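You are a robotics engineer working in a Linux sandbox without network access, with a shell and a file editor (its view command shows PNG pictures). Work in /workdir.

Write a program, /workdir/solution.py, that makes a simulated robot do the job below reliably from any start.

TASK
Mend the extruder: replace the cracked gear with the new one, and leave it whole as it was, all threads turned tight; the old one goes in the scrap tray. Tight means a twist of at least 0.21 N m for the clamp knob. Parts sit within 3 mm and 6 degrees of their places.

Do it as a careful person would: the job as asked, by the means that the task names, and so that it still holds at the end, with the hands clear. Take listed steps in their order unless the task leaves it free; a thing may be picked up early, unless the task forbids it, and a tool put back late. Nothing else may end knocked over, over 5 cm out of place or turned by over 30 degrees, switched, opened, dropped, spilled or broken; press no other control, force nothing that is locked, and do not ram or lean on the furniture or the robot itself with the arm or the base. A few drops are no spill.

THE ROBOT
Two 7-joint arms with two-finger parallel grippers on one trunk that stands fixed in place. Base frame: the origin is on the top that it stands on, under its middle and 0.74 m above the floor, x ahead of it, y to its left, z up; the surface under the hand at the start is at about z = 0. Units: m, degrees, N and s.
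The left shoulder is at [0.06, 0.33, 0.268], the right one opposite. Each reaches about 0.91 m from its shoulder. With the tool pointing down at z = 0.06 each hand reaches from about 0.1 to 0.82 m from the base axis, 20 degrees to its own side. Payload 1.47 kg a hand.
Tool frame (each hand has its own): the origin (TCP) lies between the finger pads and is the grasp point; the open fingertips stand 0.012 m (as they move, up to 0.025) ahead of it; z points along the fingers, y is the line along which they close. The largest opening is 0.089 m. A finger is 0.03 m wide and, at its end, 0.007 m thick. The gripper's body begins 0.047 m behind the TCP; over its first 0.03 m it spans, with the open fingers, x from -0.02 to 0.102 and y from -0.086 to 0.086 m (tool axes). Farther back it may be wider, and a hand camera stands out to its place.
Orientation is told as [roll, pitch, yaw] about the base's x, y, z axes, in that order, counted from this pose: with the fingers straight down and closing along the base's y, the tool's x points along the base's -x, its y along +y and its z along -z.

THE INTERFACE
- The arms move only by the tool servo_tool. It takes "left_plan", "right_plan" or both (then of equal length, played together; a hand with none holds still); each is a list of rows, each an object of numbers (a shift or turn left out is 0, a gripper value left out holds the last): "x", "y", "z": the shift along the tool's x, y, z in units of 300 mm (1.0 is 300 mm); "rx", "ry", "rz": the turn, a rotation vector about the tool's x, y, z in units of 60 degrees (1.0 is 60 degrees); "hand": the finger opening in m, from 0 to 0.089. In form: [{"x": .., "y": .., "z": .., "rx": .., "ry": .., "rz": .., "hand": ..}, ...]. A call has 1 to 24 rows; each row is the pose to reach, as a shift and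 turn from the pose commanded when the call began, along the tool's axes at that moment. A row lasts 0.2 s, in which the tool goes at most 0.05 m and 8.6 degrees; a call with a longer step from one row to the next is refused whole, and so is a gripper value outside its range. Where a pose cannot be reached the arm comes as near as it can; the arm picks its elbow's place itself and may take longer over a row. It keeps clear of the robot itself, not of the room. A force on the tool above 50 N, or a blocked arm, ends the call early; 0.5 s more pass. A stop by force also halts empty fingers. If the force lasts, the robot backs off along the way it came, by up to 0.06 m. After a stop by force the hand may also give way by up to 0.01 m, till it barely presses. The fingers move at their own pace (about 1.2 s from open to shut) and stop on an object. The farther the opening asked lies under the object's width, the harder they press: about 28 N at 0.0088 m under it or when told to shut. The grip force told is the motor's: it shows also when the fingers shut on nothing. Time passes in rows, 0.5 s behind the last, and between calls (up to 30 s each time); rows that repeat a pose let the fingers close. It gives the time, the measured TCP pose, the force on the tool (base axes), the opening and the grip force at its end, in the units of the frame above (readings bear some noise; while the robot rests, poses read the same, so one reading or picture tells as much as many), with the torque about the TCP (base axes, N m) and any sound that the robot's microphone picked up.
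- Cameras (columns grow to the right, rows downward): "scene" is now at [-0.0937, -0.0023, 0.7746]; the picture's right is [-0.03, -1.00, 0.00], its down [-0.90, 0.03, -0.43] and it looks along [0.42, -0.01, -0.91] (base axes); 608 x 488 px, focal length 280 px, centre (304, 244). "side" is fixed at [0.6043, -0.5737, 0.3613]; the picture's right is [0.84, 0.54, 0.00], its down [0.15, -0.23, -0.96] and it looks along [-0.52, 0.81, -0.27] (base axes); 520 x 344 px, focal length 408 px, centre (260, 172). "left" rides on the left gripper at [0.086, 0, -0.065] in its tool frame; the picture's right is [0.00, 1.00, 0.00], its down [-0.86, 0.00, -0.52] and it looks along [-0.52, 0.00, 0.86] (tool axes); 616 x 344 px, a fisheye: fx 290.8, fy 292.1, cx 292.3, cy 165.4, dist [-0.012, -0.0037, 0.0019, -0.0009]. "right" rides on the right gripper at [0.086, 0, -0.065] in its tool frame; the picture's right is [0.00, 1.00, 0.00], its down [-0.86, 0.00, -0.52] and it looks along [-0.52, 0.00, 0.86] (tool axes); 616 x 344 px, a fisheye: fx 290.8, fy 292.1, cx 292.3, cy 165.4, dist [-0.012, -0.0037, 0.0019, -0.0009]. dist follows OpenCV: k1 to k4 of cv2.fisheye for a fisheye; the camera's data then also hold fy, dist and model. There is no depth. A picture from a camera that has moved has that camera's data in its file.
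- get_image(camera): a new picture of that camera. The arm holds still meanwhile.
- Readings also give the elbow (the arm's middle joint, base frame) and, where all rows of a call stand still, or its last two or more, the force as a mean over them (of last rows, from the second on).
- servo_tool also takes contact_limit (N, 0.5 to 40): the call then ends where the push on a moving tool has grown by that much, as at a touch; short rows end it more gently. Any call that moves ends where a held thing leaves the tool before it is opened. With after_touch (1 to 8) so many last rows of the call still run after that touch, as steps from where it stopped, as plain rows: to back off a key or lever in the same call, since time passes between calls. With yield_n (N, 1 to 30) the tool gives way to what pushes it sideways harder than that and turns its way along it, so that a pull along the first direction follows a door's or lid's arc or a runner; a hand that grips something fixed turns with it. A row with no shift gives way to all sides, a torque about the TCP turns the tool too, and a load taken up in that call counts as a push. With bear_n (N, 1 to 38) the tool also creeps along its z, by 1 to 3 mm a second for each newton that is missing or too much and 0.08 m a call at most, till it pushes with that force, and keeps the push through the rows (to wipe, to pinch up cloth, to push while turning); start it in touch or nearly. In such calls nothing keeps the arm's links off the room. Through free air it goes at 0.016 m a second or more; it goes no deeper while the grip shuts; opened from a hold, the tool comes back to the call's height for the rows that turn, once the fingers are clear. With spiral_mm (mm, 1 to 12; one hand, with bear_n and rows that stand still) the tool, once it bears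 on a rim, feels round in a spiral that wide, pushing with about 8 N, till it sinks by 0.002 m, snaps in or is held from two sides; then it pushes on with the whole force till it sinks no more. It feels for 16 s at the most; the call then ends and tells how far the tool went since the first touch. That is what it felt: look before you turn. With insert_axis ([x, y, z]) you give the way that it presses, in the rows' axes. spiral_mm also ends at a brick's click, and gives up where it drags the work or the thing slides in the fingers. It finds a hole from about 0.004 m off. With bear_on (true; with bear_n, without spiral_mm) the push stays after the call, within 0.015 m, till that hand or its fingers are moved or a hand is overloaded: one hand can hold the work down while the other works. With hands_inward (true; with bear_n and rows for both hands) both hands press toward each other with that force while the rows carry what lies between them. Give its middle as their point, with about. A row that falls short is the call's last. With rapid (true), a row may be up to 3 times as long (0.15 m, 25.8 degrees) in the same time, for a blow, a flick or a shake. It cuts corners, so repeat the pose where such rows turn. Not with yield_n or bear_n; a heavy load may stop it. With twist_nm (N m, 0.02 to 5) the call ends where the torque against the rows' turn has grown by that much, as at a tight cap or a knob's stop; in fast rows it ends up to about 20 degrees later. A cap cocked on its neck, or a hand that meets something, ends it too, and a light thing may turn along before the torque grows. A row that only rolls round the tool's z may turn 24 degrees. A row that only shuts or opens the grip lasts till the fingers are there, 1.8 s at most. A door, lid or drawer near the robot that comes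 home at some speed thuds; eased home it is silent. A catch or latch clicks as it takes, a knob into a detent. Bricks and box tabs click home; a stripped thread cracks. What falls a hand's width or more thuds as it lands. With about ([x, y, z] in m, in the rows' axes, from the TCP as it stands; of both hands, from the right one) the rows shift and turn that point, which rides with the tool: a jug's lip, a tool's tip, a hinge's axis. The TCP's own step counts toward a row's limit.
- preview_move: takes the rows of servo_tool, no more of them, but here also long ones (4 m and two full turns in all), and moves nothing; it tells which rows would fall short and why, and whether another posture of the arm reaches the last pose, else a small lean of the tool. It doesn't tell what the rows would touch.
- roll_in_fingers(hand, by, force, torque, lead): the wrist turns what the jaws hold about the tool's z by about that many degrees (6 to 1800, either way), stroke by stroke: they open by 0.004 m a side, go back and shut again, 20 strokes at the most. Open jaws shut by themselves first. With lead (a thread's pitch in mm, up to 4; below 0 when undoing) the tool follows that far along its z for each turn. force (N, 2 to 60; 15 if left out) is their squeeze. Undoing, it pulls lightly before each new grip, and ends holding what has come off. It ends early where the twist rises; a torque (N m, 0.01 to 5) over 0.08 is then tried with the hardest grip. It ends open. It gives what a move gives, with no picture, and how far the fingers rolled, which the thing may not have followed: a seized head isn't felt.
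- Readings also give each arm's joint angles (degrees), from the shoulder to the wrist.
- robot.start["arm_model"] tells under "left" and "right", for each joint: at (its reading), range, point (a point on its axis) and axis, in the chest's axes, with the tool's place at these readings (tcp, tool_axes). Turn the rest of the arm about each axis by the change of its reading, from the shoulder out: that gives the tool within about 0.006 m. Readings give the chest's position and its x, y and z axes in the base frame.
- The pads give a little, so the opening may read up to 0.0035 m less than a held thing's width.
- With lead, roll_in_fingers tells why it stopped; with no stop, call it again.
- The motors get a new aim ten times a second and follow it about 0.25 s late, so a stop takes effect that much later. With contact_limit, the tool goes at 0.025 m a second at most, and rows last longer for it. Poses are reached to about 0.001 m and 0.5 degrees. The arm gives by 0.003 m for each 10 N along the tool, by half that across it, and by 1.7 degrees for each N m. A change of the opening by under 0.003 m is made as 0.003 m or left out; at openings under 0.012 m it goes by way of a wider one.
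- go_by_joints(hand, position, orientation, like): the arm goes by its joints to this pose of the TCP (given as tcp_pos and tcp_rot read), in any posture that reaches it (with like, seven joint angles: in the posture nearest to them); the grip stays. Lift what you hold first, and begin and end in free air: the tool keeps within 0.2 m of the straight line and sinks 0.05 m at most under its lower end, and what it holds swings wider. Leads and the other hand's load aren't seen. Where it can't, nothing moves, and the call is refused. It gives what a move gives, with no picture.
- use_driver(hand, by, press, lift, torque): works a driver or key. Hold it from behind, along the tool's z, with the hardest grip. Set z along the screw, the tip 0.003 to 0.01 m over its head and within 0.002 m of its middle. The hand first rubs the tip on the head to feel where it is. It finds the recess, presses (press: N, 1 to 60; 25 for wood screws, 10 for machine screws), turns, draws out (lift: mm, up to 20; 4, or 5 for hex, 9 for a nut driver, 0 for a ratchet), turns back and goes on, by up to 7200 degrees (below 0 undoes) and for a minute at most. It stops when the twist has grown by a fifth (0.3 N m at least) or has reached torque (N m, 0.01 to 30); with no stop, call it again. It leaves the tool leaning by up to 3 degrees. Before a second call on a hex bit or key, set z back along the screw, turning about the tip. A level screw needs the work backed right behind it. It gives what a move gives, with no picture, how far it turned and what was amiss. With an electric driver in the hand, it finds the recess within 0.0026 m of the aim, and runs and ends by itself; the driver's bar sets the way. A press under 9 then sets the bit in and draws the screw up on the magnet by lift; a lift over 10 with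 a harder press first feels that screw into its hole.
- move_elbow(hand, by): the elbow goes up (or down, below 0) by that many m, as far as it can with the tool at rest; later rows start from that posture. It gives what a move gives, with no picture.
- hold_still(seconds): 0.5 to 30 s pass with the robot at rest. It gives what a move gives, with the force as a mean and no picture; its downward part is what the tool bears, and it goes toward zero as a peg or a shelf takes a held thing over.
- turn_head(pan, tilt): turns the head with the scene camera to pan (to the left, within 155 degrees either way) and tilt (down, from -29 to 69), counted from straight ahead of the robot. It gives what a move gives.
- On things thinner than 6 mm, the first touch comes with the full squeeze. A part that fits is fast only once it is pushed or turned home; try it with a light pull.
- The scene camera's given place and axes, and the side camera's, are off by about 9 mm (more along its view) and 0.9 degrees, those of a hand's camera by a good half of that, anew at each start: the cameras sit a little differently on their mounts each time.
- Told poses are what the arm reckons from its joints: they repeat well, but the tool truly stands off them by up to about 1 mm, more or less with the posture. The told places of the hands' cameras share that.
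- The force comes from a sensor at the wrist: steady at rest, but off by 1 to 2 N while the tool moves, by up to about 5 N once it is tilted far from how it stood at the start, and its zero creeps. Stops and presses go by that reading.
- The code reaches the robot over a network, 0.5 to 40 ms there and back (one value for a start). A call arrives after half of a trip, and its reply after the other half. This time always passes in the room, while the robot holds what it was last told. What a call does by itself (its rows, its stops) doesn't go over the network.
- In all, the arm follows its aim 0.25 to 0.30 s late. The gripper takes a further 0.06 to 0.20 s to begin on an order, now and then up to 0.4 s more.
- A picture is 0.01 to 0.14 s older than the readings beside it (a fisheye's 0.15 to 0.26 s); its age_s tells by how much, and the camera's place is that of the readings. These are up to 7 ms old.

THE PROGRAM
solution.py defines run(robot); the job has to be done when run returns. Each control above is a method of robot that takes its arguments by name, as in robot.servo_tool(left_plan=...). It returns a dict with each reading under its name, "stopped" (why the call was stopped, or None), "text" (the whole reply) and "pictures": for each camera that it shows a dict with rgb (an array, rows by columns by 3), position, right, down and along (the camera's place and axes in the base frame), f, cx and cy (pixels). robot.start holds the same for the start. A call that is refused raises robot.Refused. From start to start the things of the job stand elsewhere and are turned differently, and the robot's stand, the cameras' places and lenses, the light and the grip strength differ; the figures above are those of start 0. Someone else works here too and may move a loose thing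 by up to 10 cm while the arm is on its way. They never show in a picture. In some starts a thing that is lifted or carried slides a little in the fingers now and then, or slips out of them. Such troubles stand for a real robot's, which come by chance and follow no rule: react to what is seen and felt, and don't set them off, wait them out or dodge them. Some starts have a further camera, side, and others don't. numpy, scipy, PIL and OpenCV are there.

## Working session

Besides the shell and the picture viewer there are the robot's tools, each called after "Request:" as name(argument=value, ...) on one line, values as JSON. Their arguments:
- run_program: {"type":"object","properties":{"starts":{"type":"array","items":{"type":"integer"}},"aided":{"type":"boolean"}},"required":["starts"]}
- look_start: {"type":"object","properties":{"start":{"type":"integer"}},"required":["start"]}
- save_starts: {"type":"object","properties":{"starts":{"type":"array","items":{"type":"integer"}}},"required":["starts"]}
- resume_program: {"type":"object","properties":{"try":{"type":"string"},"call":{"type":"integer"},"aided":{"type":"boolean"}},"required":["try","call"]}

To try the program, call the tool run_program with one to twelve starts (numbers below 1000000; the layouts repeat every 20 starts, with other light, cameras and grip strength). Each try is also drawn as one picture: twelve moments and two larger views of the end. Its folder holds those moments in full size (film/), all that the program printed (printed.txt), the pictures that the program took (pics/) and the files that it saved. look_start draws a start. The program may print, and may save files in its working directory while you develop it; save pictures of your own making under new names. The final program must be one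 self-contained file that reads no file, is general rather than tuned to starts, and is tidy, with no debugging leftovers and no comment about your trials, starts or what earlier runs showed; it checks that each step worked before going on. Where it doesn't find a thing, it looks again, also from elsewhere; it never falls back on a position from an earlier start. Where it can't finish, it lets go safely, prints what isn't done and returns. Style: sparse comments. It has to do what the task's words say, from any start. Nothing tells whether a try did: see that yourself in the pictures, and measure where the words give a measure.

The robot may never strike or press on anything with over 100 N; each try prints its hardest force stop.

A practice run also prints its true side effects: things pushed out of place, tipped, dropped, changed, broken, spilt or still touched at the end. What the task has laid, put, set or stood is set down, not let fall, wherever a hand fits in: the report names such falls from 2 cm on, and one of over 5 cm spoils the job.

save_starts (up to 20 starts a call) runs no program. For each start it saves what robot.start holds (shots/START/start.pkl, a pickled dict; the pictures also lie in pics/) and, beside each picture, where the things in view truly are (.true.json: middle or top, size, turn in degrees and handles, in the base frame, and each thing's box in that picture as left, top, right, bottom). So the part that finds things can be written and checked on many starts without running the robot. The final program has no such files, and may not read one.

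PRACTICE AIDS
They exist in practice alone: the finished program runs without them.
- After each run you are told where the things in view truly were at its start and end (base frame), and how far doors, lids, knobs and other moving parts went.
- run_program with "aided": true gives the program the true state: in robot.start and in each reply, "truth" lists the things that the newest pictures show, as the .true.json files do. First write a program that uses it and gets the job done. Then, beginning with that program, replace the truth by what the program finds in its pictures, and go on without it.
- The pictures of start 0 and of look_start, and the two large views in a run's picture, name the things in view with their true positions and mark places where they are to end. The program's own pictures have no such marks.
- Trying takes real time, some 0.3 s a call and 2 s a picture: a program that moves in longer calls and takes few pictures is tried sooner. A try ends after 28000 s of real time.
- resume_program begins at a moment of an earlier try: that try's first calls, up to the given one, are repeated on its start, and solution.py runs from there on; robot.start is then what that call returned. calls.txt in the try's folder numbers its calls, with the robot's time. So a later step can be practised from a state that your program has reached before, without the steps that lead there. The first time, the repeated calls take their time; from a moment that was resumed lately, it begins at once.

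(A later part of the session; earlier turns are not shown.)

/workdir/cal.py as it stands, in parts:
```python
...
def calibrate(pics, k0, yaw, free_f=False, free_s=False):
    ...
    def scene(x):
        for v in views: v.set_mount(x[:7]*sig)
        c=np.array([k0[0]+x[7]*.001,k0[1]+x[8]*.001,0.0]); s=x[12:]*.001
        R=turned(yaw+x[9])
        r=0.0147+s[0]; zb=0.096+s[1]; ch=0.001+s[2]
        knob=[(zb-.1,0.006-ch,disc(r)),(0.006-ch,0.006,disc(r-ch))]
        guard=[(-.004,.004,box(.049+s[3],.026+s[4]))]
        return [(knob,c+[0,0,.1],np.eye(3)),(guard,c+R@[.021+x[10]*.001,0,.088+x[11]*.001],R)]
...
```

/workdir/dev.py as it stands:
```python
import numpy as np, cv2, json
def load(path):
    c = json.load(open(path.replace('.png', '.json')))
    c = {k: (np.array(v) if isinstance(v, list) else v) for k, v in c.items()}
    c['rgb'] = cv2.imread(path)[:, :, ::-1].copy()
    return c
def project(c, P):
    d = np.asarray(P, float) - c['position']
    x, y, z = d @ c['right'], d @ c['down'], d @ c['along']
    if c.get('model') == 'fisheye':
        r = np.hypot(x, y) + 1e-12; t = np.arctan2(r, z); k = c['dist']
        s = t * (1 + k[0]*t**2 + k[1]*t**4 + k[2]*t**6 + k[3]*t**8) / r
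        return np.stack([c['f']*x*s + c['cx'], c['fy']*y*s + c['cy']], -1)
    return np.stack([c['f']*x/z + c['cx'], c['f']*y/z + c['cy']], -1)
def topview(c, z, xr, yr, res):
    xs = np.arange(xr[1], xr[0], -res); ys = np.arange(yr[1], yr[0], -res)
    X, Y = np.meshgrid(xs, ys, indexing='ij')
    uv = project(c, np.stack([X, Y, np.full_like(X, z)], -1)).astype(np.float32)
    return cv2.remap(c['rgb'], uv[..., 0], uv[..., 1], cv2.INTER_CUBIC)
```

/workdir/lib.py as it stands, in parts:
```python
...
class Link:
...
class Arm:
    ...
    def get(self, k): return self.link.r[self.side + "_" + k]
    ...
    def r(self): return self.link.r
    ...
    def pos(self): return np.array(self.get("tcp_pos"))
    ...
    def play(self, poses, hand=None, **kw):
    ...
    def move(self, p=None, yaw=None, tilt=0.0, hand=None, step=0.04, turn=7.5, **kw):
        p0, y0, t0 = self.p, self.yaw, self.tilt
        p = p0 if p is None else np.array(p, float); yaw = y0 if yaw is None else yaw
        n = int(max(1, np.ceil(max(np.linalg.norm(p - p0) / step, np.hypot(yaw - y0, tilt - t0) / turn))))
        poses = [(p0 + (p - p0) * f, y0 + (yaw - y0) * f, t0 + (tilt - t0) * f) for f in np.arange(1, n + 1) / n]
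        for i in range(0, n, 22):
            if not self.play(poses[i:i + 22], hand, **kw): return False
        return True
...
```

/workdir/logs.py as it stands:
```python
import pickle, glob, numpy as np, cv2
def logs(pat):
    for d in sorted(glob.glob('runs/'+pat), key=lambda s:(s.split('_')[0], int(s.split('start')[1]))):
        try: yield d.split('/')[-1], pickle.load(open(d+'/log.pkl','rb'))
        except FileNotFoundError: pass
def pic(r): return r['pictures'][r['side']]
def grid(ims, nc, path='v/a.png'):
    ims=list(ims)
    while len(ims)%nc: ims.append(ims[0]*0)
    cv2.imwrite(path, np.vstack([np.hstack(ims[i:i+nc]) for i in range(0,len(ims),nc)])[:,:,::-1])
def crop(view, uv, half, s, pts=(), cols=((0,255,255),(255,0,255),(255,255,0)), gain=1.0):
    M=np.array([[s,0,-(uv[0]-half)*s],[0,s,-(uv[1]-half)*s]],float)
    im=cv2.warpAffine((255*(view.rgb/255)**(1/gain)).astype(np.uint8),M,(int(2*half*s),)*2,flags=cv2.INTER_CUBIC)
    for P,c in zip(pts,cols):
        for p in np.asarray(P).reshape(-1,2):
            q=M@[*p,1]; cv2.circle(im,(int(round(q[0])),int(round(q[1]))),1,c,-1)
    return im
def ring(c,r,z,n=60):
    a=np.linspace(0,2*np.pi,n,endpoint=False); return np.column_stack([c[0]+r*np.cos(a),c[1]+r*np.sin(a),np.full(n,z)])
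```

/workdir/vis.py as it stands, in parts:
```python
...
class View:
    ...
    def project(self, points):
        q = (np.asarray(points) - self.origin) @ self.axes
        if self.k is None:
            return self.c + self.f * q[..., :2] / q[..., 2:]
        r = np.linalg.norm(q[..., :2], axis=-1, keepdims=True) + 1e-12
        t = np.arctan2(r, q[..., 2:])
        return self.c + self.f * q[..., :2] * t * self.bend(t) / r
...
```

View /workdir/v/a.png

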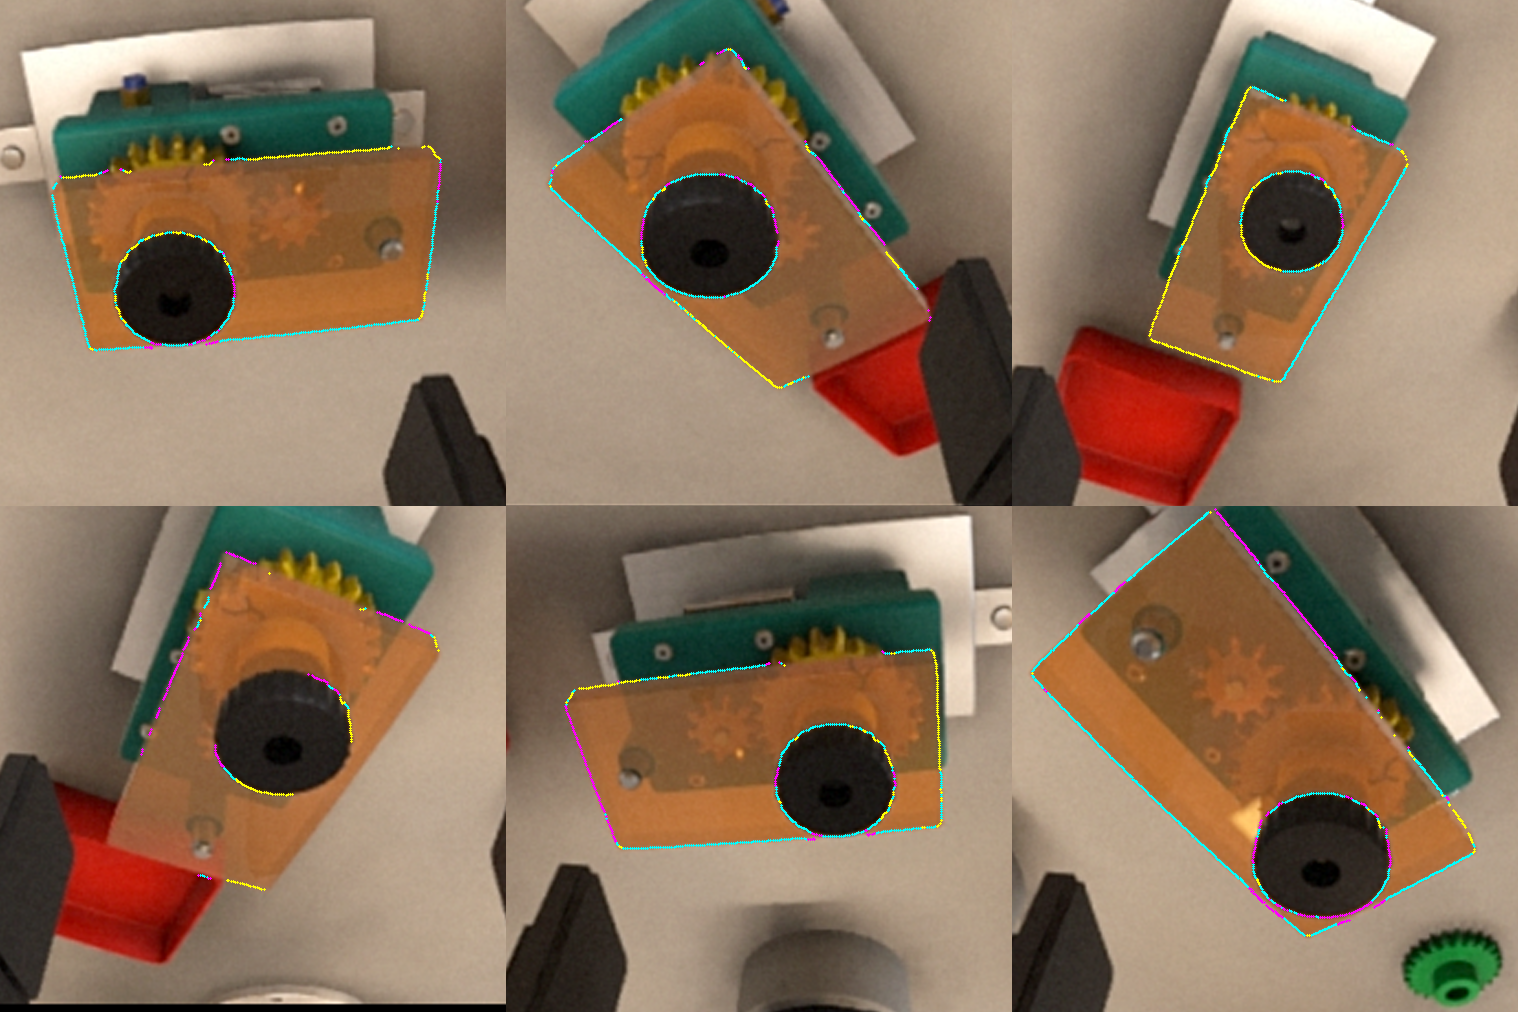

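```bash
cd /workdir && sed -n '/^def run/,$p' runs/012_start0/solution.py; awk '{print $1,$2,$4}' runs/012_start0/calls.txt | sed -n '95,170p' | tr '\n' ';'; cut -c1-200 runs/012_start0/printed.txt | tail -42
```

```text
def run(robot):
    link = Link(robot)
    T = {o["name"]: o for o in robot.start["truth"]}
    k = np.array(T["clamp knob"]["centre"]); g = np.array(T["new gear"]["centre"]); tr = np.array(T["scrap tray"]["centre"])
    gd = np.array(T["gear guard"]["centre"])
    a, b = Arm(link, "left"), Arm(link, "right")
    b.park(); b.show("park")
    mid = a.mid_yaw(k)
    a.travel([k[0], k[1], 0.16], mid - 120, hand=0.04); a.look()
    z = 0.1195
    a.move([k[0], k[1], z], step=0.01); a.show("at knob")
    for i in range(12):
        a.grip(0.02); a.show("grip")
        if i == 0:
            for j in range(6):
                a.move(yaw=a.yaw + 1, turn=1); a.show("loosen")
        z += 0.00125 * 240 / 360
        a.move([k[0], k[1], z], mid + 120, turn=20); a.show("turned")
        free = a.move([k[0], k[1], z + 0.004], step=0.001, contact_limit=4); a.show("pulled")
        if free: break
        a.move([k[0], k[1], z]); a.grip(0.04)
        a.move([k[0], k[1], z], mid - 120, turn=20)
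    truth(link, "knob")
    a.look()
    ks = np.array([k[0] + 0.11, k[1] - 0.1, 0.16])
    a.travel(ks, 90); set_down(a, 0.028, 0.045)
    a.travel([gd[0], gd[1], 0.16], 90, hand=0.07); a.look()
    a.move([gd[0], gd[1], 0.104], step=0.01); a.grip(0.043); a.show("guard"); a.look()
    a.move(a.p + [0, 0, 0.03], step=0.003, contact_limit=15); a.show("lift")
    gs = np.array([k[0] + 0.12, k[1] + 0.02, 0.16])
    a.travel(gs, 90); a.look(); set_down(a, 0.023, 0.07)
    a.travel([k[0], k[1], 0.16], 90, hand=0.04); a.look()
    a.move([k[0], k[1], 0.097], step=0.01); a.grip(0.013); a.show("gear"); a.look()
    a.move(a.p + [0, 0, 0.045], step=0.003, contact_limit=30); a.show("lift")
    a.travel([tr[0], tr[1], 0.16], 90); a.show("tray"); a.look(); set_down(a, 0.041, 0.04)
    a.travel([g[0], g[1], 0.16], 0, hand=0.04); a.show("over gear"); a.look()
    a.move([g[0], g[1], 0.07]); a.look()
    a.move([g[0], g[1], 0.037], step=0.01); a.grip(0.013); a.show("new gear"); a.look()
    a.travel([k[0], k[1], 0.16], 90); a.look()
    truth(link, "gear", "knob")
    a.move([k[0], k[1], 0.145])
    a.move([k[0], k[1], 0.092], step=0.003, contact_limit=4); a.show("in"); a.look(); truth(link, "new gear")
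    for i in range(2):
        y = a.yaw
        a.play([(a.p, y + d, 0) for d in (0, 2, 4, 6, 8, 10, 12, 14, 16, 16)], bear_n=5); a.show("mesh"); brief(a.r); a.look(); truth(link, "new gear")
    a.grip(0.04); truth(link, "new gear")
    a.travel(gs, 90, hand=0.07)
    a.move([*gs[:2], 0.04]); a.move([*gs[:2], 0.0235], step=0.005); a.grip(0.04); a.show("guard"); a.look()
    a.travel([gd[0], gd[1], 0.14], 90); truth(link, "guard"); a.look()
    a.move([gd[0], gd[1], 0.10], step=0.003, contact_limit=4); a.show("in"); a.look(); truth(link, "guard")
    a.grip(0.07); truth(link, "guard")
    a.travel(ks, 90, hand=0.045)
    a.move([*ks[:2], 0.05]); a.move([*ks[:2], 0.027], step=0.005); a.grip(0.02); a.show("knob"); a.look()
    a.travel([k[0], k[1], 0.145], mid + 120); truth(link, "knob"); a.look()
    a.move([k[0], k[1], 0.115], step=0.002, contact_limit=4); a.show("in"); a.look(); truth(link, "knob")
95 151.1 servo_tool;96 152.4 servo_tool;97 152.5 get_image;98 156.0 servo_tool;99 156.9 servo_tool;100 158.3 go_by_joints;101 158.3 get_image;102 159.5 servo_tool;103 161.8 servo_tool;104 163.2 servo_tool;105 164.4 servo_tool;106 165.1 servo_tool;107 167.9 go_by_joints;108 167.9 get_image;109 169.9 servo_tool;110 169.9 get_image;111 171.2 servo_tool;112 172.6 servo_tool;113 172.6 get_image;114 174.0 servo_tool;115 176.2 go_by_joints;116 176.2 get_image;117 176.2 get_image;118 177.0 servo_tool;119 181.1 servo_tool;120 181.2 get_image;121 181.2 get_image;122 183.7 servo_tool;123 183.8 get_image;124 183.8 get_image;125 186.3 servo_tool;126 186.4 get_image;127 186.4 get_image;128 188.2 servo_tool;129 188.2 get_image;130 189.2 servo_tool;131 190.5 servo_tool;132 192.2 go_by_joints;133 193.3 servo_tool;134 194.7 servo_tool;135 196.3 servo_tool;136 196.3 get_image;137 197.6 servo_tool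;138 199.5 go_by_joints;139 200.4 servo_tool;140 200.4 get_image;141 200.5 get_image;142 202.7 servo_tool;143 202.7 get_image;144 202.7 get_image;145 204.7 servo_tool;146 204.7 get_image;147 205.5 servo_tool;148 206.6 servo_tool;149 208.2 go_by_joints;150 209.4 servo_tool;151 210.9 servo_tool;152 212.3 servo_tool;153 212.3 get_image;154 213.7 servo_tool;155 217.5 go_by_joints;156 218.3 servo_tool;157 218.3 get_image;158 218.3 get_image;159 221.0 servo_tool;160 221.0 get_image;161 221.1 get_image;down t 124.3 pos [0.38, -0.0825, 0.0277] rot [-0.1, 0.0, 90.2] F [0.4, 0.0, 0.4] T [-0.01, 0.02, 0.01] open 0.03 25.7 J [51, 27, 1, 116, -1, 36, -37] E [0.1731, 0.189, 0.505] stop stopped in row 9 (le
like [-1. -0.  2.  0.  0. -0. -1.] [-0.2  0.  -0.1] 129.5
guard t 132.7 pos [0.2698, 0.039, 0.1037] rot [-0.1, 0.1, 90.2] F [0.2, 0.2, 0.2] T [0.0, 0.02, 0.01] open 0.0519 22.5 J [52, -9, 2, 150, 0, 39, -36] E [0.062, 0.3249, 0.5659] stop 
lift t 135.3 pos [0.2701, 0.0391, 0.1345] rot [-0.1, 0.1, 90.2] F [0.3, -0.1, -0.8] T [0.03, 0.02, 0.0] open 0.0519 22.6 J [52, -13, 2, 148, 1, 46, -36] E [0.048, 0.3421, 0.5652] stop 
like [ 4. -0. -4.  0. -0. -0.  0.] [-1.1  0.1 -0.4] 137.9
down t 142.4 pos [0.3899, 0.0374, 0.0227] rot [0.0, 0.0, 90.2] F [0.1, 0.1, 0.5] T [0.01, 0.02, 0.01] open 0.0519 22.0 J [40, 16, 2, 135, -1, 28, -48] E [0.1621, 0.2432, 0.534] stop stopped in row 9 (
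like [-2.  0.  1.  0.  0. -0. -1.] [ 0.8  0.7 -0.1] 148.3
gear t 152.4 pos [0.27, 0.0181, 0.0967] rot [0.0, 0.1, 90.0] F [0.2, 0.0, -0.1] T [0.01, 0.04, 0.01] open 0.0226 24.6 J [54, -5, 2, 147, 0, 38, -34] E [0.0741, 0.3081, 0.5651] stop 
lift t 156.0 pos [0.27, 0.018, 0.1422] rot [0.0, 0.1, 90.0] F [0.0, 0.0, -0.3] T [-0.01, 0.01, 0.0] open 0.0226 25.0 J [54, -11, 2, 144, 1, 47, -34] E [0.0559, 0.3321, 0.566] stop 
like [ 0.  0. -1.  0. -0. -0.  0.] [0.5 0.2 0.1] 158.3
tray t 158.3 pos [0.2805, 0.2302, 0.1601] rot [0.0, 0.1, 90.0] F [0.2, -0.1, -0.1] T [0.02, 0.03, 0.0] open 0.0226 24.9 J [25, -45, -1, 165, 0, 60, -65] E [-0.0929, 0.401, 0.5132] stop 
down t 161.8 pos [0.2804, 0.2298, 0.0412] rot [0.0, 0.1, 90.0] F [0.1, 0.1, 0.4] T [-0.01, 0.02, 0.02] open 0.0226 25.1 J [25, -21, -1, 175, -1, 26, -65] E [0.0101, 0.3539, 0.5612] stop stopped in row
like [ 0.  0. -0. -0.  0.  0. -0.] [1.5 0.5 0.5] 167.9
over gear t 167.9 pos [0.2115, -0.1845, 0.1605] rot [0.0, 0.1, 0.1] F [0.2, -0.2, -0.1] T [0.03, 0.02, 0.01] open 0.0402 0.0 J [74, 16, 0, 108, 0, 56, -106] E [0.097, 0.2019, 0.534] stop 
new gear t 172.6 pos [0.2099, -0.1849, 0.0374] rot [0.0, 0.1, 0.1] F [0.2, 0.1, 0.1] T [0.0, 0.03, 0.02] open 0.0226 25.3 J [72, 28, 1, 113, -1, 39, -106] E [0.114, 0.1538, 0.5011] stop 
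like [-2. -0.  2.  0.  1. -0. -1.] [0.2 0.  0.2] 176.2
   TRUE new gear [0.27, 0.018, 0.134] -129.0 0 [0.123, 0.146]
   TRUE gear guard [0.39, 0.038, 0.004] -90.0 0 [0.0, 0.008]
   TRUE clamp knob [0.38, -0.083, 0.007] -4.0 0 [0.0, 0.014]
   TRUE cracked gear [0.28, 0.229, 0.016] -82.0 0 [0.004, 0.027]
in t 181.1 pos [0.2702, 0.0181, 0.0973] rot [0.1, 0.1, 90.2] F [0.0, 0.0, 0.8] T [0.02, 0.01, 0.01] open 0.0226 25.1 J [54, -5, 2, 147, 0, 38, -34] E [0.0739, 0.307, 0.565] stop stopped in row 18 (lef
   TRUE new gear [0.27, 0.018, 0.072] -128.0 0 [0.06, 0.083]
mesh t 183.7 pos [0.2704, 0.0171, 0.0967] rot [-0.2, 0.0, 106.0] F [-0.9, 0.0, 3.9] T [0.02, 0.04, -0.08] open 0.0226 25.0 J [53, -5, 3, 147, 0, 38, -18] E [0.0741, 0.306, 0.5639] stop 
    ['clock: 183.7']
   TRUE new gear [0.27, 0.018, 0.072] -126.0 0 [0.06, 0.083]
mesh t 186.3 pos [0.2707, 0.0173, 0.0954] rot [0.2, 0.2, 121.9] F [0.0, 1.0, 5.6] T [0.05, 0.0, -0.07] open 0.0226 24.9 J [52, -5, 4, 147, 1, 38, -3] E [0.075, 0.3051, 0.5642] stop 
    ['clock: 186.3']
   TRUE new gear [0.27, 0.018, 0.072] -126.0 0 [0.06, 0.083]
   TRUE new gear [0.27, 0.018, 0.072] -126.0 0 [0.06, 0.083]
like [ 5.  0. -5.  0. -0. -0.  0.] [0.5 0.2 0. ] 192.2
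guard t 196.3 pos [0.3904, 0.0378, 0.0236] rot [0.0, 0.0, 90.1] F [0.1, 0.2, 0.3] T [0.01, 0.03, 0.0] open 0.0519 28.2 J [40, 16, 2, 135, -1, 29, -48] E [0.1607, 0.2438, 0.5339] stop 
like [-2.  0.  2. -0.  1. -0. -0.] [ 0.7  0.  -0.4] 199.5
   TRUE gear guard [0.271, 0.039, 0.12] -90.0 0 [0.116, 0.124]
in t 202.7 pos [0.2707, 0.0387, 0.1223] rot [0.0, 0.0, 90.1] F [-0.3, 0.2, -0.4] T [-0.01, 0.02, 0.01] open 0.0519 28.0 J [52, -12, 2, 148, 1, 43, -36] E [0.054, 0.3351, 0.5659] stop stopped in row 9 
   TRUE gear guard [0.271, 0.038, 0.103] -90.0 0 [0.099, 0.107]
   TRUE gear guard [0.27, 0.039, 0.088] -90.0 0 [0.084, 0.092]
like [-2.  0.  2.  0. -1. -0.  1.] [-0.4 -0.3 -0.4] 208.2
knob t 212.3 pos [0.3799, -0.0818, 0.027] rot [0.0, 0.1, 90.1] F [0.1, 0.0, 0.1] T [0.01, 0.01, 0.0] open 0.03 25.0 J [50, 27, 3, 117, -2, 36, -36] E [0.1749, 0.191, 0.5049] stop 
like [-3. -0.  3.  0.  1.  0. -1.] [-0.2  0.5  0.3] 217.5
   TRUE clamp knob [0.27, 0.019, 0.125] 150.0 0 [0.118, 0.132]
in t 221.0 pos [0.27, 0.0174, 0.1266] rot [-0.1, 0.1, -116.1] F [0.1, -0.6, 0.6] T [0.09, 0.02, 0.01] open 0.0296 24.8 J [52, -9, 4, 145, 1, 44, 119] E [0.0612, 0.3231, 0.5659] stop stopped in row 11 
   TRUE clamp knob [0.27, 0.018, 0.106] 147.0 0 [0.099, 0.113]
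```

```bash
cd /workdir && cat > t.py <<'E'

def run(robot):
    link = Link(robot); a = Arm(link, "left")
    g = np.array([0.2695, 0.0392, 0.128])
    def rel():
        o = [o for o in link("get_image", camera="side")["truth"] if o["name"] == "gear guard"][0]
        return o["centre"], o["yaw"], o["tilt"]
    for dx, dy, dw in ((0,0,0),(.5,0,0),(-.5,0,0),(0,.5,0),(0,-.5,0),(1,0,0),(-1,0,0),(0,1.2,0),(0,-1.2,0),(0,0,1),(0,0,-2),(2,1,0),(-2,-2,1)):
        p = g + [dx / 1000, dy / 1000, 0]
        a.move(p, 90 + dw); a.move(p, 90 + dw)
        a.move([*p[:2], 0.102], step=0.002, contact_limit=3)
        print((dx, dy, dw), "stop", np.round((a.pos - [*g[:2], 0.104]) * 1000, 1), a.get("force"), end=" ")
        if a.pos[2] > 0.107:
            t = a.r["clock"]
            a.play([(a.p, a.yaw, 0)] * 2, bear_n=6, spiral_mm=3)
            print("spiral", np.round((a.pos - [*g[:2], 0.104]) * 1000, 1), a.get("tcp_rot"), a.get("force"), round(a.r["clock"] - t, 1), rel(), [l[-130:] for l in a.r["text"].splitlines() if not l.startswith(("left", "right", "chest", "head", "clock"))], end="")
        print()
        a.move([*a.p[:2], 0.128], step=0.003, contact_limit=10)
E
cat lib.py t.py > solution.py
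```

```text
(no output)
```

Request:
resume_program(try="012_start0", call=141, aided=true)

```text
start 0: the program ran to its end; ended at 373 s after 70 calls; force stops 0; side effects: ex guard is still touched; picture: runs/017_start0/film.png
truly, at the start (base frame, m): new gear middle [0.21, -0.185, 0.012], turned 141.0 degrees; gear guard middle [0.27, 0.039, 0.088], turned -90.0 degrees; clamp knob middle [0.27, 0.018, 0.099], turned -90.0 degrees; cracked gear middle [0.27, 0.018, 0.072], turned -82.0 degrees; scrap top [0.28, 0.23, 0.004], turned -90.0 degrees; scrap tray middle [0.28, 0.23, 0.014], turned -90.0 degrees; wireless module middle [0.325, -0.31, 0.007], turned -84.0 degrees; stepper driver middle [0.26, -0.315, 0.012], turned 90.0 degrees; stepper driver middle [0.32, -0.375, 0.012], turned -78.0 degrees; stepper driver middle [0.2, -0.315, 0.012], turned 0.0 degrees; stepper driver middle [0.26, -0.375, 0.012], turned -98.0 degrees
truly, at the end (base frame, m): new gear middle [0.27, 0.018, 0.072], turned -126.0 degrees; gear guard middle [0.269, 0.038, 0.111], turned -89.0 degrees; clamp knob middle [0.38, -0.083, 0.007], turned -4.0 degrees; cracked gear middle [0.28, 0.229, 0.016], turned -82.0 degrees; scrap top [0.28, 0.23, 0.004], turned -90.0 degrees; scrap tray middle [0.28, 0.23, 0.014], turned -90.0 degrees; stepper driver middle [0.26, -0.315, 0.012], turned 90.0 degrees; wireless module middle [0.325, -0.31, 0.007], turned -84.0 degrees; stepper driver middle [0.2, -0.315, 0.012], turned 0.0 degrees; stepper driver middle [0.26, -0.375, 0.012], turned -98.0 degrees; stepper driver middle [0.32, -0.375, 0.012], turned -78.0 degrees; stepper driver middle [0.2, -0.375, 0.012], turned -90.0 degrees
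(0, 0, 0) stop [-0.1 -0.1 10.1] [0.8, 0.0, -0.8] spiral [-0.1 -1.6  3. ] [-0.1, -0.7, 90.3] [1.8, 14.2, 9.9] 17.6 ([0.269, 0.038, 0.088], -90.0, 0) ['taken']
(0.5, 0, 0) stop [ 0.5 -0.3  2.9] [0.0, -0.2, 0.4] 
(-0.5, 0, 0) stop [ 0.  -0.3 10.1] [1.4, -0.3, -1.0] spiral [ 0.  -0.2  2.4] [-0.1, -0.8, 89.0] [0.0, 0.7, 6.2] 18.0 ([0.27, 0.04, 0.088], -90.0, 0) ['taken']
(0, 0.5, 0) stop [ 0.1  0.2 11.5] [1.2, -0.9, -0.9] spiral [1.  0.3 2.4] [0.4, -0.1, 90.1] [-0.6, -5.5, 2.5] 18.0 ([0.27, 0.04, 0.088], -90.0, 0) ['taken']
(0, -0.5, 0) stop [0.2 0.  2.3] [0.2, 0.3, 0.4] 
(1, 0, 0) stop [1.1 0.1 2.2] [0.1, 0.4, 0.6] 
(-1, 0, 0) stop [-0.6 -0.3 17.5] [0.7, 0.1, -0.4] spiral [ 0.5 -0.3  2.2] [0.2, -0.1, 90.1] [0.2, 0.2, 0.7] 4.6 ([0.27, 0.039, 0.088], -90.0, 0) ['taken']
(0, 1.2, 0) stop [-0.2  0.4 13.5] [0.5, -1.4, -1.0] spiral [ 0.4 -0.6  1.2] [0.2, -0.2, 88.6] [-3.3, 0.3, 6.1] 18.4 ([0.27, 0.04, 0.088], -91.0, 0) ['taken']
(0, -1.2, 0) stop [ 0.3 -1.4  1.5] [0.5, 0.3, 0.4] 
(0, 0, 1) stop [-0.3 -0.3 11.2] [1.6, -1.3, -0.5] spiral [ 0.6 -0.9  1.4] [0.5, -0.4, 90.6] [1.0, 0.0, 0.7] 5.4 ([0.27, 0.039, 0.088], -89.0, 1) ['taken']
(0, 0, -2) stop [ 0.4 -0.3 12.8] [1.7, -1.0, -1.2] spiral [ 0.9 -1.3  1.1] [0.4, 0.0, 90.3] [0.3, 0.4, 0.5] 4.6 ([0.27, 0.039, 0.088], -89.0, 0) ['taken']
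(2, 1, 0) stop [ 2.2  0.1 17. ] [0.3, 0.2, 0.3] spiral [ 1.  -1.5  1.1] [0.1, 0.1, 90.0] [0.2, 0.4, 0.7] 5.3 ([0.27, 0.039, 0.088], -90.0, 0) ['taken']
(-2, -2, 1) stop [-1.4 -2.1 16.9] [1.0, 0.5, 0.1] spiral [-0.6 -1.2  9.9] [-0.3, -1.4, 91.1] [0.7, 0.2, 0.5] 2.7 ([0.269, 0.039, 0.097], -89.0, 2) ['taken']
```

```bash
cd /workdir && cat > t.py <<'E'

def run(robot):
    link = Link(robot); a = Arm(link, "left")
    g = np.array([0.2702, 0.0387, 0.128])
    def rel():
        o = [o for o in link("get_image", camera="side")["truth"] if o["name"] == "gear guard"][0]
        return o["centre"][2], o["tilt"]
    def off(): return np.round((a.pos - [*g[:2], 0.107]) * 1000, 1).tolist()
    for dx, dy, dw in ((0,0,0),(-1,0,0),(1,0,0),(0,1,0),(0,-1.2,0),(0,0,1.5),(0,0,-2),(-1.5,1,0),(1.5,-1,-1),(-2,-1,1)):
        p = g + [dx / 1000, dy / 1000, 0]
        a.move(p, 90 + dw); a.move(p, 90 + dw)
        a.move([*p[:2], 0.102], step=0.002, contact_limit=3)
        print((dx, dy, dw), off(), end=" ")
        for kw in (dict(yield_n=1), dict(yield_n=1), dict(spiral_mm=3), dict(spiral_mm=3)):
            if a.pos[2] < 0.109: break
            t = a.r["clock"]
            a.play([(a.p, a.yaw, 0)] * 8, bear_n=6, **kw)
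            print(list(kw)[0][:2], off(), a.get("tcp_rot"), round(a.r["clock"] - t), rel(), end="")
        print()
        a.move([*a.p[:2], 0.128], step=0.003, contact_limit=10)
    print(a.r["text"][-300:])
E
cat lib.py t.py > solution.py
```

```text
(no output)
```

Request:
resume_program(try="012_start0", call=141, aided=true)

```text
start 0: the program ran to its end; ended at 315 s after 80 calls; force stops 0; side effects: ex guard is still touched; picture: runs/018_start0/film.png
truly, at the start (base frame, m): new gear middle [0.21, -0.185, 0.012], turned 141.0 degrees; gear guard middle [0.27, 0.039, 0.088], turned -90.0 degrees; clamp knob middle [0.27, 0.018, 0.099], turned -90.0 degrees; cracked gear middle [0.27, 0.018, 0.072], turned -82.0 degrees; scrap top [0.28, 0.23, 0.004], turned -90.0 degrees; scrap tray middle [0.28, 0.23, 0.014], turned -90.0 degrees; wireless module middle [0.325, -0.31, 0.007], turned -84.0 degrees; stepper driver middle [0.26, -0.315, 0.012], turned 90.0 degrees; stepper driver middle [0.32, -0.375, 0.012], turned -78.0 degrees; stepper driver middle [0.2, -0.315, 0.012], turned 0.0 degrees; stepper driver middle [0.26, -0.375, 0.012], turned -98.0 degrees
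truly, at the end (base frame, m): new gear middle [0.27, 0.018, 0.072], turned -126.0 degrees; gear guard middle [0.269, 0.039, 0.109], turned -91.0 degrees; clamp knob middle [0.38, -0.083, 0.007], turned -4.0 degrees; cracked gear middle [0.28, 0.229, 0.016], turned -82.0 degrees; scrap top [0.28, 0.23, 0.004], turned -90.0 degrees; scrap tray middle [0.28, 0.23, 0.014], turned -90.0 degrees; stepper driver middle [0.26, -0.315, 0.012], turned 90.0 degrees; wireless module middle [0.325, -0.31, 0.007], turned -84.0 degrees; stepper driver middle [0.2, -0.315, 0.012], turned 0.0 degrees; stepper driver middle [0.26, -0.375, 0.012], turned -98.0 degrees; stepper driver middle [0.32, -0.375, 0.012], turned -78.0 degrees; stepper driver middle [0.2, -0.375, 0.012], turned -90.0 degrees
(0, 0, 0) [-1.0, -0.4, 15.8] yi [-0.1, -0.1, 0.8] [0.0, 0.1, 90.2] 2 (0.088, 0)
(-1, 0, 0) [-0.7, 0.0, 5.7] yi [-0.6, 0.2, 0.5] [-0.1, 0.0, 90.0] 2 (0.088, 0)
(1, 0, 0) [0.6, 0.2, 16.0] yi [0.4, 0.2, 0.6] [0.0, 0.0, 89.9] 2 (0.088, 0)
(0, 1, 0) [0.1, 0.9, 0.8] 
(0, -1.2, 0) [-0.1, -1.7, 16.5] yi [0.8, -2.7, 16.4] [-0.1, 0.4, 90.0] 2 (0.104, 0)yi [0.9, -2.4, 16.4] [0.2, 0.3, 90.0] 2 (0.104, 0)sp [-0.1, -0.1, 1.0] [0.0, -1.0, 90.0] 6 (0.088, 1)
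(0, 0, 1.5) [-0.1, 0.0, 8.4] yi [-0.2, 0.0, 8.3] [-0.2, 0.3, 91.4] 2 (0.096, 1)yi [-0.2, 0.1, 8.2] [-0.2, 0.4, 91.4] 2 (0.096, 1)sp [-0.4, 0.2, 0.8] [-0.4, -0.9, 89.6] 5 (0.088, 1)
(0, 0, -2) [-0.2, 0.1, 10.4] yi [-0.4, -0.3, 8.5] [-0.1, -0.6, 88.6] 2 (0.096, 0)yi [-0.3, 0.0, 8.3] [0.1, 0.0, 88.6] 2 (0.096, 1)sp [0.1, 0.8, 0.6] [0.7, -0.8, 90.8] 6 (0.088, 1)
(-1.5, 1, 0) [-0.9, 0.4, 8.1] yi [-1.0, 0.1, 8.1] [-0.4, 0.1, 89.7] 2 (0.096, 1)yi [-0.2, 0.2, 0.6] [0.0, -0.6, 89.8] 2 (0.088, 0)
(1.5, -1, -1) [1.1, -0.4, 15.8] yi [-0.2, 1.1, 7.7] [0.1, 0.0, 89.2] 2 (0.095, 1)yi [-0.4, 0.9, 0.5] [-0.1, -0.7, 89.1] 2 (0.088, 0)
(-2, -1, 1) [-1.5, -0.4, 15.8] yi [-1.2, 1.0, 10.7] [0.2, -0.2, 90.9] 2 (0.098, 0)yi [-1.2, 0.8, 10.3] [0.1, -0.7, 91.1] 2 (0.098, 0)sp [0.2, 1.6, 2.5] [-0.1, 3.2, 90.5] 4 (0.09, 3)sp [-0.5, 0.1, 0.3] [-0.3, 0.2, 89.3] 6 (0.088, 0)
: 0.2
right_joint angles: [-0.3, -4.1, 0.1, 63.1, 0.2, 121.2, -90.3]
right_elbow: [0.0909, -0.33, 0.5642]
left joints allow a turn about the tool's z of: [140.0, -220.0]
chest position: [0.0, -0.0002, 0.268]
chest axes: [[1.0, 0.0, 0.0], [0.0, 1.0, 0.0], [0.0, 0.0, 1.0]]
head pan, tilt: [-2.0, 64.8]
```

```bash
cd /workdir && cat > t.py <<'E'

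def run(robot):
    link = Link(robot); a = Arm(link, "left")
    g = np.array([0.2700, 0.0177, 0.135]); y0 = a.yaw
    def rel():
        o = [o for o in link("get_image", camera="side")["truth"] if o["name"] == "clamp knob"][0]
        return o["centre"], o["tilt"]
    def off(): return np.round((a.pos - [*g[:2], 0.1266]) * 1000, 1).tolist()
    for dx, dy, kw in ((0,0,{}),(1,0,{}),(-1.8,0,{}),(0,2.5,{}),(1.5,1,dict(yield_n=1)),(2.5,-1,dict(spiral_mm=3)),(0,0,dict(spiral_mm=3))):
        p = g + [dx / 1000, dy / 1000, 0]
        a.move(p, y0, turn=20); a.move(p, y0)
        a.move([*p[:2], 0.12], step=0.002, contact_limit=3)
        print((dx, dy), off(), end=" ")
        t = a.r["clock"]
        a.play([(a.p, a.yaw, 0)] * 6, bear_n=5, **kw)
        print(list(kw), off(), round(a.r["clock"] - t), rel(), end="")
        a.move(yaw=y0 - 240, turn=12, bear_n=5)
        print(" turned", off(), a.get("force"), rel(), end="")
        z = a.p[2]
        free = a.move(a.p + [0, 0, 0.006], step=0.0015, contact_limit=10)
        print(" free" if free else " HOLDS", off(), a.get("force"))
        if not free:
            a.move([*a.p[:2], z + 0.001])
            a.move(a.p + [0, 0, 0.002], y0 + 25, turn=15)
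            if not a.move([*a.p[:2], 0.135], step=0.002, contact_limit=8): print("stuck"); break
        else: a.move([*a.p[:2], 0.135])
    print([l for l in a.r["text"].splitlines() if "allow" in l])
E
cat lib.py t.py > solution.py
```

```text
(no output)
```

Request:
resume_program(try="012_start0", call=158, aided=true)

```text
start 0: the program crashed; ended at 307 s after 56 calls; force stops 1, the hardest at 50 N; side effects: ex nut is still touched; picture: runs/019_start0/film.png
truly, at the start (base frame, m): new gear middle [0.21, -0.185, 0.012], turned 141.0 degrees; gear guard middle [0.27, 0.039, 0.088], turned -90.0 degrees; clamp knob middle [0.27, 0.018, 0.099], turned -90.0 degrees; cracked gear middle [0.27, 0.018, 0.072], turned -82.0 degrees; scrap top [0.28, 0.23, 0.004], turned -90.0 degrees; scrap tray middle [0.28, 0.23, 0.014], turned -90.0 degrees; wireless module middle [0.325, -0.31, 0.007], turned -84.0 degrees; stepper driver middle [0.26, -0.315, 0.012], turned 90.0 degrees; stepper driver middle [0.32, -0.375, 0.012], turned -78.0 degrees; stepper driver middle [0.2, -0.315, 0.012], turned 0.0 degrees; stepper driver middle [0.26, -0.375, 0.012], turned -98.0 degrees
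truly, at the end (base frame, m): new gear middle [0.27, 0.018, 0.072], turned -126.0 degrees; gear guard middle [0.27, 0.039, 0.088], turned -90.0 degrees; clamp knob middle [0.27, 0.018, 0.112], turned 158.0 degrees; cracked gear middle [0.28, 0.229, 0.016], turned -82.0 degrees; scrap top [0.28, 0.23, 0.004], turned -90.0 degrees; scrap tray middle [0.28, 0.23, 0.014], turned -90.0 degrees; stepper driver middle [0.26, -0.315, 0.012], turned 90.0 degrees; wireless module middle [0.325, -0.31, 0.007], turned -84.0 degrees; stepper driver middle [0.2, -0.315, 0.012], turned 0.0 degrees; stepper driver middle [0.26, -0.375, 0.012], turned -98.0 degrees; stepper driver middle [0.32, -0.375, 0.012], turned -78.0 degrees; stepper driver middle [0.2, -0.375, 0.012], turned -90.0 degrees
(0, 0) [-0.2, -0.6, -0.2] [] [-0.3, -0.7, -0.2] 2 ([0.27, 0.018, 0.106], 0) turned [0.9, 0.4, -1.1] [1.2, 3.5, 4.9] ([0.27, 0.018, 0.106], 0) HOLDS [0.9, 0.4, -1.1] [0.6, -0.3, -0.3]
(1, 0) [-0.3, 0.0, 1.8] [] [-0.2, -0.2, 0.2] 2 ([0.27, 0.018, 0.106], 0) turned [0.4, 0.4, -0.7] [1.9, 1.5, 4.0] ([0.27, 0.018, 0.106], 0) HOLDS [0.3, 0.3, -0.6] [0.9, -0.6, -0.1]
(-1.8, 0) [-0.8, -0.8, 0.5] [] [-1.1, -0.5, 0.4] 2 ([0.27, 0.018, 0.106], 0) turned [1.4, 0.5, -0.4] [8.8, 2.5, 3.1] ([0.27, 0.018, 0.106], 0) HOLDS [1.4, 0.6, -0.4] [1.0, -0.4, 0.5]
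(0, 2.5) [0.1, 1.8, 2.0] [] [0.3, 1.7, 1.9] 2 ([0.271, 0.021, 0.107], 4) turned [1.6, 0.4, 0.7] [0.6, -3.2, 4.2] ([0.27, 0.018, 0.106], 0) HOLDS [1.6, 0.5, 0.7] [2.4, -3.1, -1.1]
(1.5, 1) [0.5, 1.6, 2.2] ['yield_n'] [0.5, 1.7, 2.2] 2 ([0.27, 0.018, 0.106], 0) turned [-1.2, 0.4, 1.3] [-3.3, -4.0, 4.8] ([0.27, 0.018, 0.106], 0) HOLDS [-1.2, 0.4, 1.3] [-1.5, -3.1, -0.5]
Traceback (most recent call last):
  File "solution.py", line 121, in run
    a.move(p, y0, turn=20); a.move(p, y0)
    ~~~~~~^^^^^^^^^^^^^^^^
  File "solution.py", line 70, in move
    if not self.play(poses[i:i + 22], hand, **kw): return False
           ~~~~~~~~~^^^^^^^^^^^^^^^^^^^^^^^^^^^^^
  File "solution.py", line 53, in play
    r = self.link("servo_tool", **{self.side + "_plan": rows}, **kw)
  File "solution.py", line 20, in __call__
    r = getattr(self.robot, name)(**kw)
Refused: row 1 steps farther than a row can; nothing moved
```

```bash
cd /workdir && python - <<'E'
from vis import *
from logs import *
from dev import load
import glob,json
def plan(v,z=0,res=0.002):
    X,Y=np.meshgrid(np.arange(.7,-.05,-res),np.arange(.55,-.55,-res),indexing='ij')
    uv=v.project(np.dstack([X,Y,X*0+z])).astype(np.float32)
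    return cv2.remap(v.rgb,uv,None,cv2.INTER_LINEAR).astype(np.uint8)
ims=[]
for s in (1,3,5,7,8,12):
    f=sorted(glob.glob(f'runs/016_start{s}/pics/*scene.png'))[1]; ims.append(plan(View(load(f))))
grid(ims,3)
S={'L':np.array([.06,.33]),'R':np.array([.06,-.33])}
for s in range(20):
    T={}
    for f in glob.glob(f'shots/{s}/pics/*.true.json'):
        for o in json.load(open(f))['things']: T[o['name']]=np.array(o['centre'][:2])
    print(s,[(a,[round(float(np.linalg.norm(T[n]-S[a])),2) for n in ('clamp knob','new gear','scrap tray')]) for a in S], (T['new gear']-T['clamp knob']).round(2))
E
```

```text
Traceback (most recent call last):
  File "<stdin>", line 17, in <module>
KeyError: 'centre'
```

View /workdir/v/a.png

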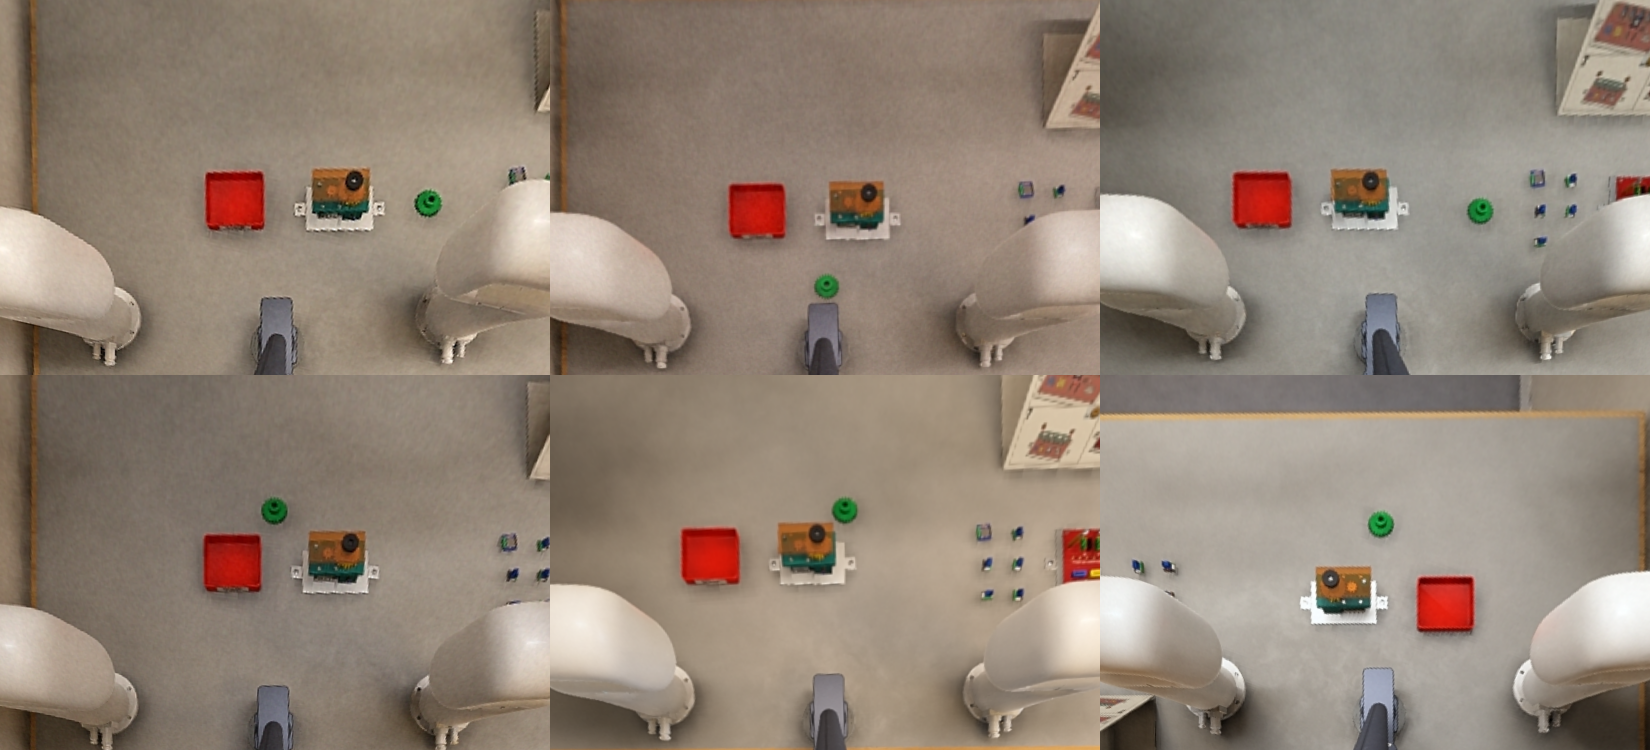

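```bash
cd /workdir && python - <<'E'
from cal import *
import glob,json
S={'L':np.array([.06,.33]),'R':np.array([.06,-.33])}
for s in range(20):
    T={}
    for f in glob.glob(f'shots/{s}/pics/*.true.json'):
        for o in json.load(open(f))['things']:
            if 'centre' in o: T[o['name']]=np.array(o['centre'][:2])
    print(s,T['clamp knob'],[(a,[round(float(np.linalg.norm(T[n]-S[a])),2) for n in ('clamp knob','new gear','scrap tray')]) for a in S], (T['new gear']-T['clamp knob']).round(2))
n,L=next(logs('016_start2'))
o=[o for o in L[0]['truth'] if o['name']=='clamp knob'][0]; k=np.array(o['centre'])
m,Sc,x,r,sel,views=calibrate([pic(r) for r in L[:6]],k,90,False,True)
ims=[]
for i,z in ((0,0.003),(4,0.003),(0,0.06),(4,0.06)):
    v=views[i]; res=0.0004
    V,U=np.meshgrid(np.arange(.08,-.08,-res),np.arange(-.1,.13,res),indexing='ij')
    uv=v.project(np.dstack([k[0]-V,k[1]+U,U*0+z])).astype(np.float32)
    im=cv2.remap(v.rgb,uv,None,cv2.INTER_CUBIC).clip(0,255).astype(np.uint8)
    for u in np.arange(-.1,.13,.02):
        for w in np.arange(-.06,.08,.02): cv2.drawMarker(im,(int((u+.1)/res),int((.08-w)/res)),(0,255,255) if abs(u)+abs(w)>1e-6 else (255,0,255),0,5)
    ims.append(im)
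grid(ims,2)
E
```

```text
0 [0.27  0.018] [('L', [0.38, 0.54, 0.24]), ('R', [0.41, 0.21, 0.6])] [-0.06 -0.2 ]
1 [ 0.27  -0.132] [('L', [0.51, 0.66, 0.33]), ('R', [0.29, 0.22, 0.47])] [ 0.01 -0.16]
2 [ 0.22  -0.032] [('L', [0.4, 0.54, 0.23]), ('R', [0.34, 0.17, 0.54])] [-0.04 -0.17]
3 [ 0.27  -0.082] [('L', [0.46, 0.34, 0.3]), ('R', [0.32, 0.33, 0.51])] [-0.14  0.08]
4 [0.32  0.068] [('L', [0.37, 0.5, 0.27]), ('R', [0.48, 0.43, 0.67])] [ 0.07 -0.12]
5 [0.27  0.018] [('L', [0.38, 0.57, 0.24]), ('R', [0.41, 0.24, 0.6])] [-0.01 -0.22]
6 [ 0.22  -0.082] [('L', [0.44, 0.56, 0.26]), ('R', [0.3, 0.23, 0.49])] [ 0.03 -0.12]
7 [ 0.32  -0.132] [('L', [0.53, 0.5, 0.37]), ('R', [0.33, 0.5, 0.49])] [0.12 0.13]
8 [0.32  0.018] [('L', [0.41, 0.52, 0.29]), ('R', [0.43, 0.47, 0.62])] [ 0.1  -0.05]
9 [ 0.32  -0.032] [('L', [0.45, 0.42, 0.31]), ('R', [0.4, 0.28, 0.58])] [-0.14 -0.04]
10 [ 0.27  -0.082] [('L', [0.46, 0.59, 0.3]), ('R', [0.32, 0.39, 0.51])] [ 0.13 -0.06]
11 [0.32  0.068] [('L', [0.37, 0.5, 0.27]), ('R', [0.48, 0.34, 0.67])] [-0.   -0.17]
12 [0.23  0.082] [('L', [0.3, 0.47, 0.49]), ('R', [0.45, 0.46, 0.26])] [ 0.15 -0.09]
13 [0.32  0.068] [('L', [0.37, 0.33, 0.27]), ('R', [0.48, 0.38, 0.67])] [-0.12 -0.04]
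14 [ 0.32  -0.082] [('L', [0.49, 0.59, 0.34]), ('R', [0.36, 0.23, 0.53])] [-0.05 -0.14]
15 [ 0.27  -0.032] [('L', [0.42, 0.43, 0.27]), ('R', [0.36, 0.51, 0.56])] [0.12 0.09]
16 [ 0.32  -0.082] [('L', [0.49, 0.31, 0.34]), ('R', [0.36, 0.36, 0.53])] [-0.2   0.11]
17 [ 0.22  -0.032] [('L', [0.4, 0.59, 0.23]), ('R', [0.34, 0.19, 0.54])] [ 0.  -0.2]
18 [ 0.32  -0.082] [('L', [0.49, 0.63, 0.34]), ('R', [0.36, 0.35, 0.53])] [ 0.07 -0.13]
19 [0.27  0.018] [('L', [0.38, 0.49, 0.24]), ('R', [0.41, 0.36, 0.6])] [ 0.06 -0.1 ]
```

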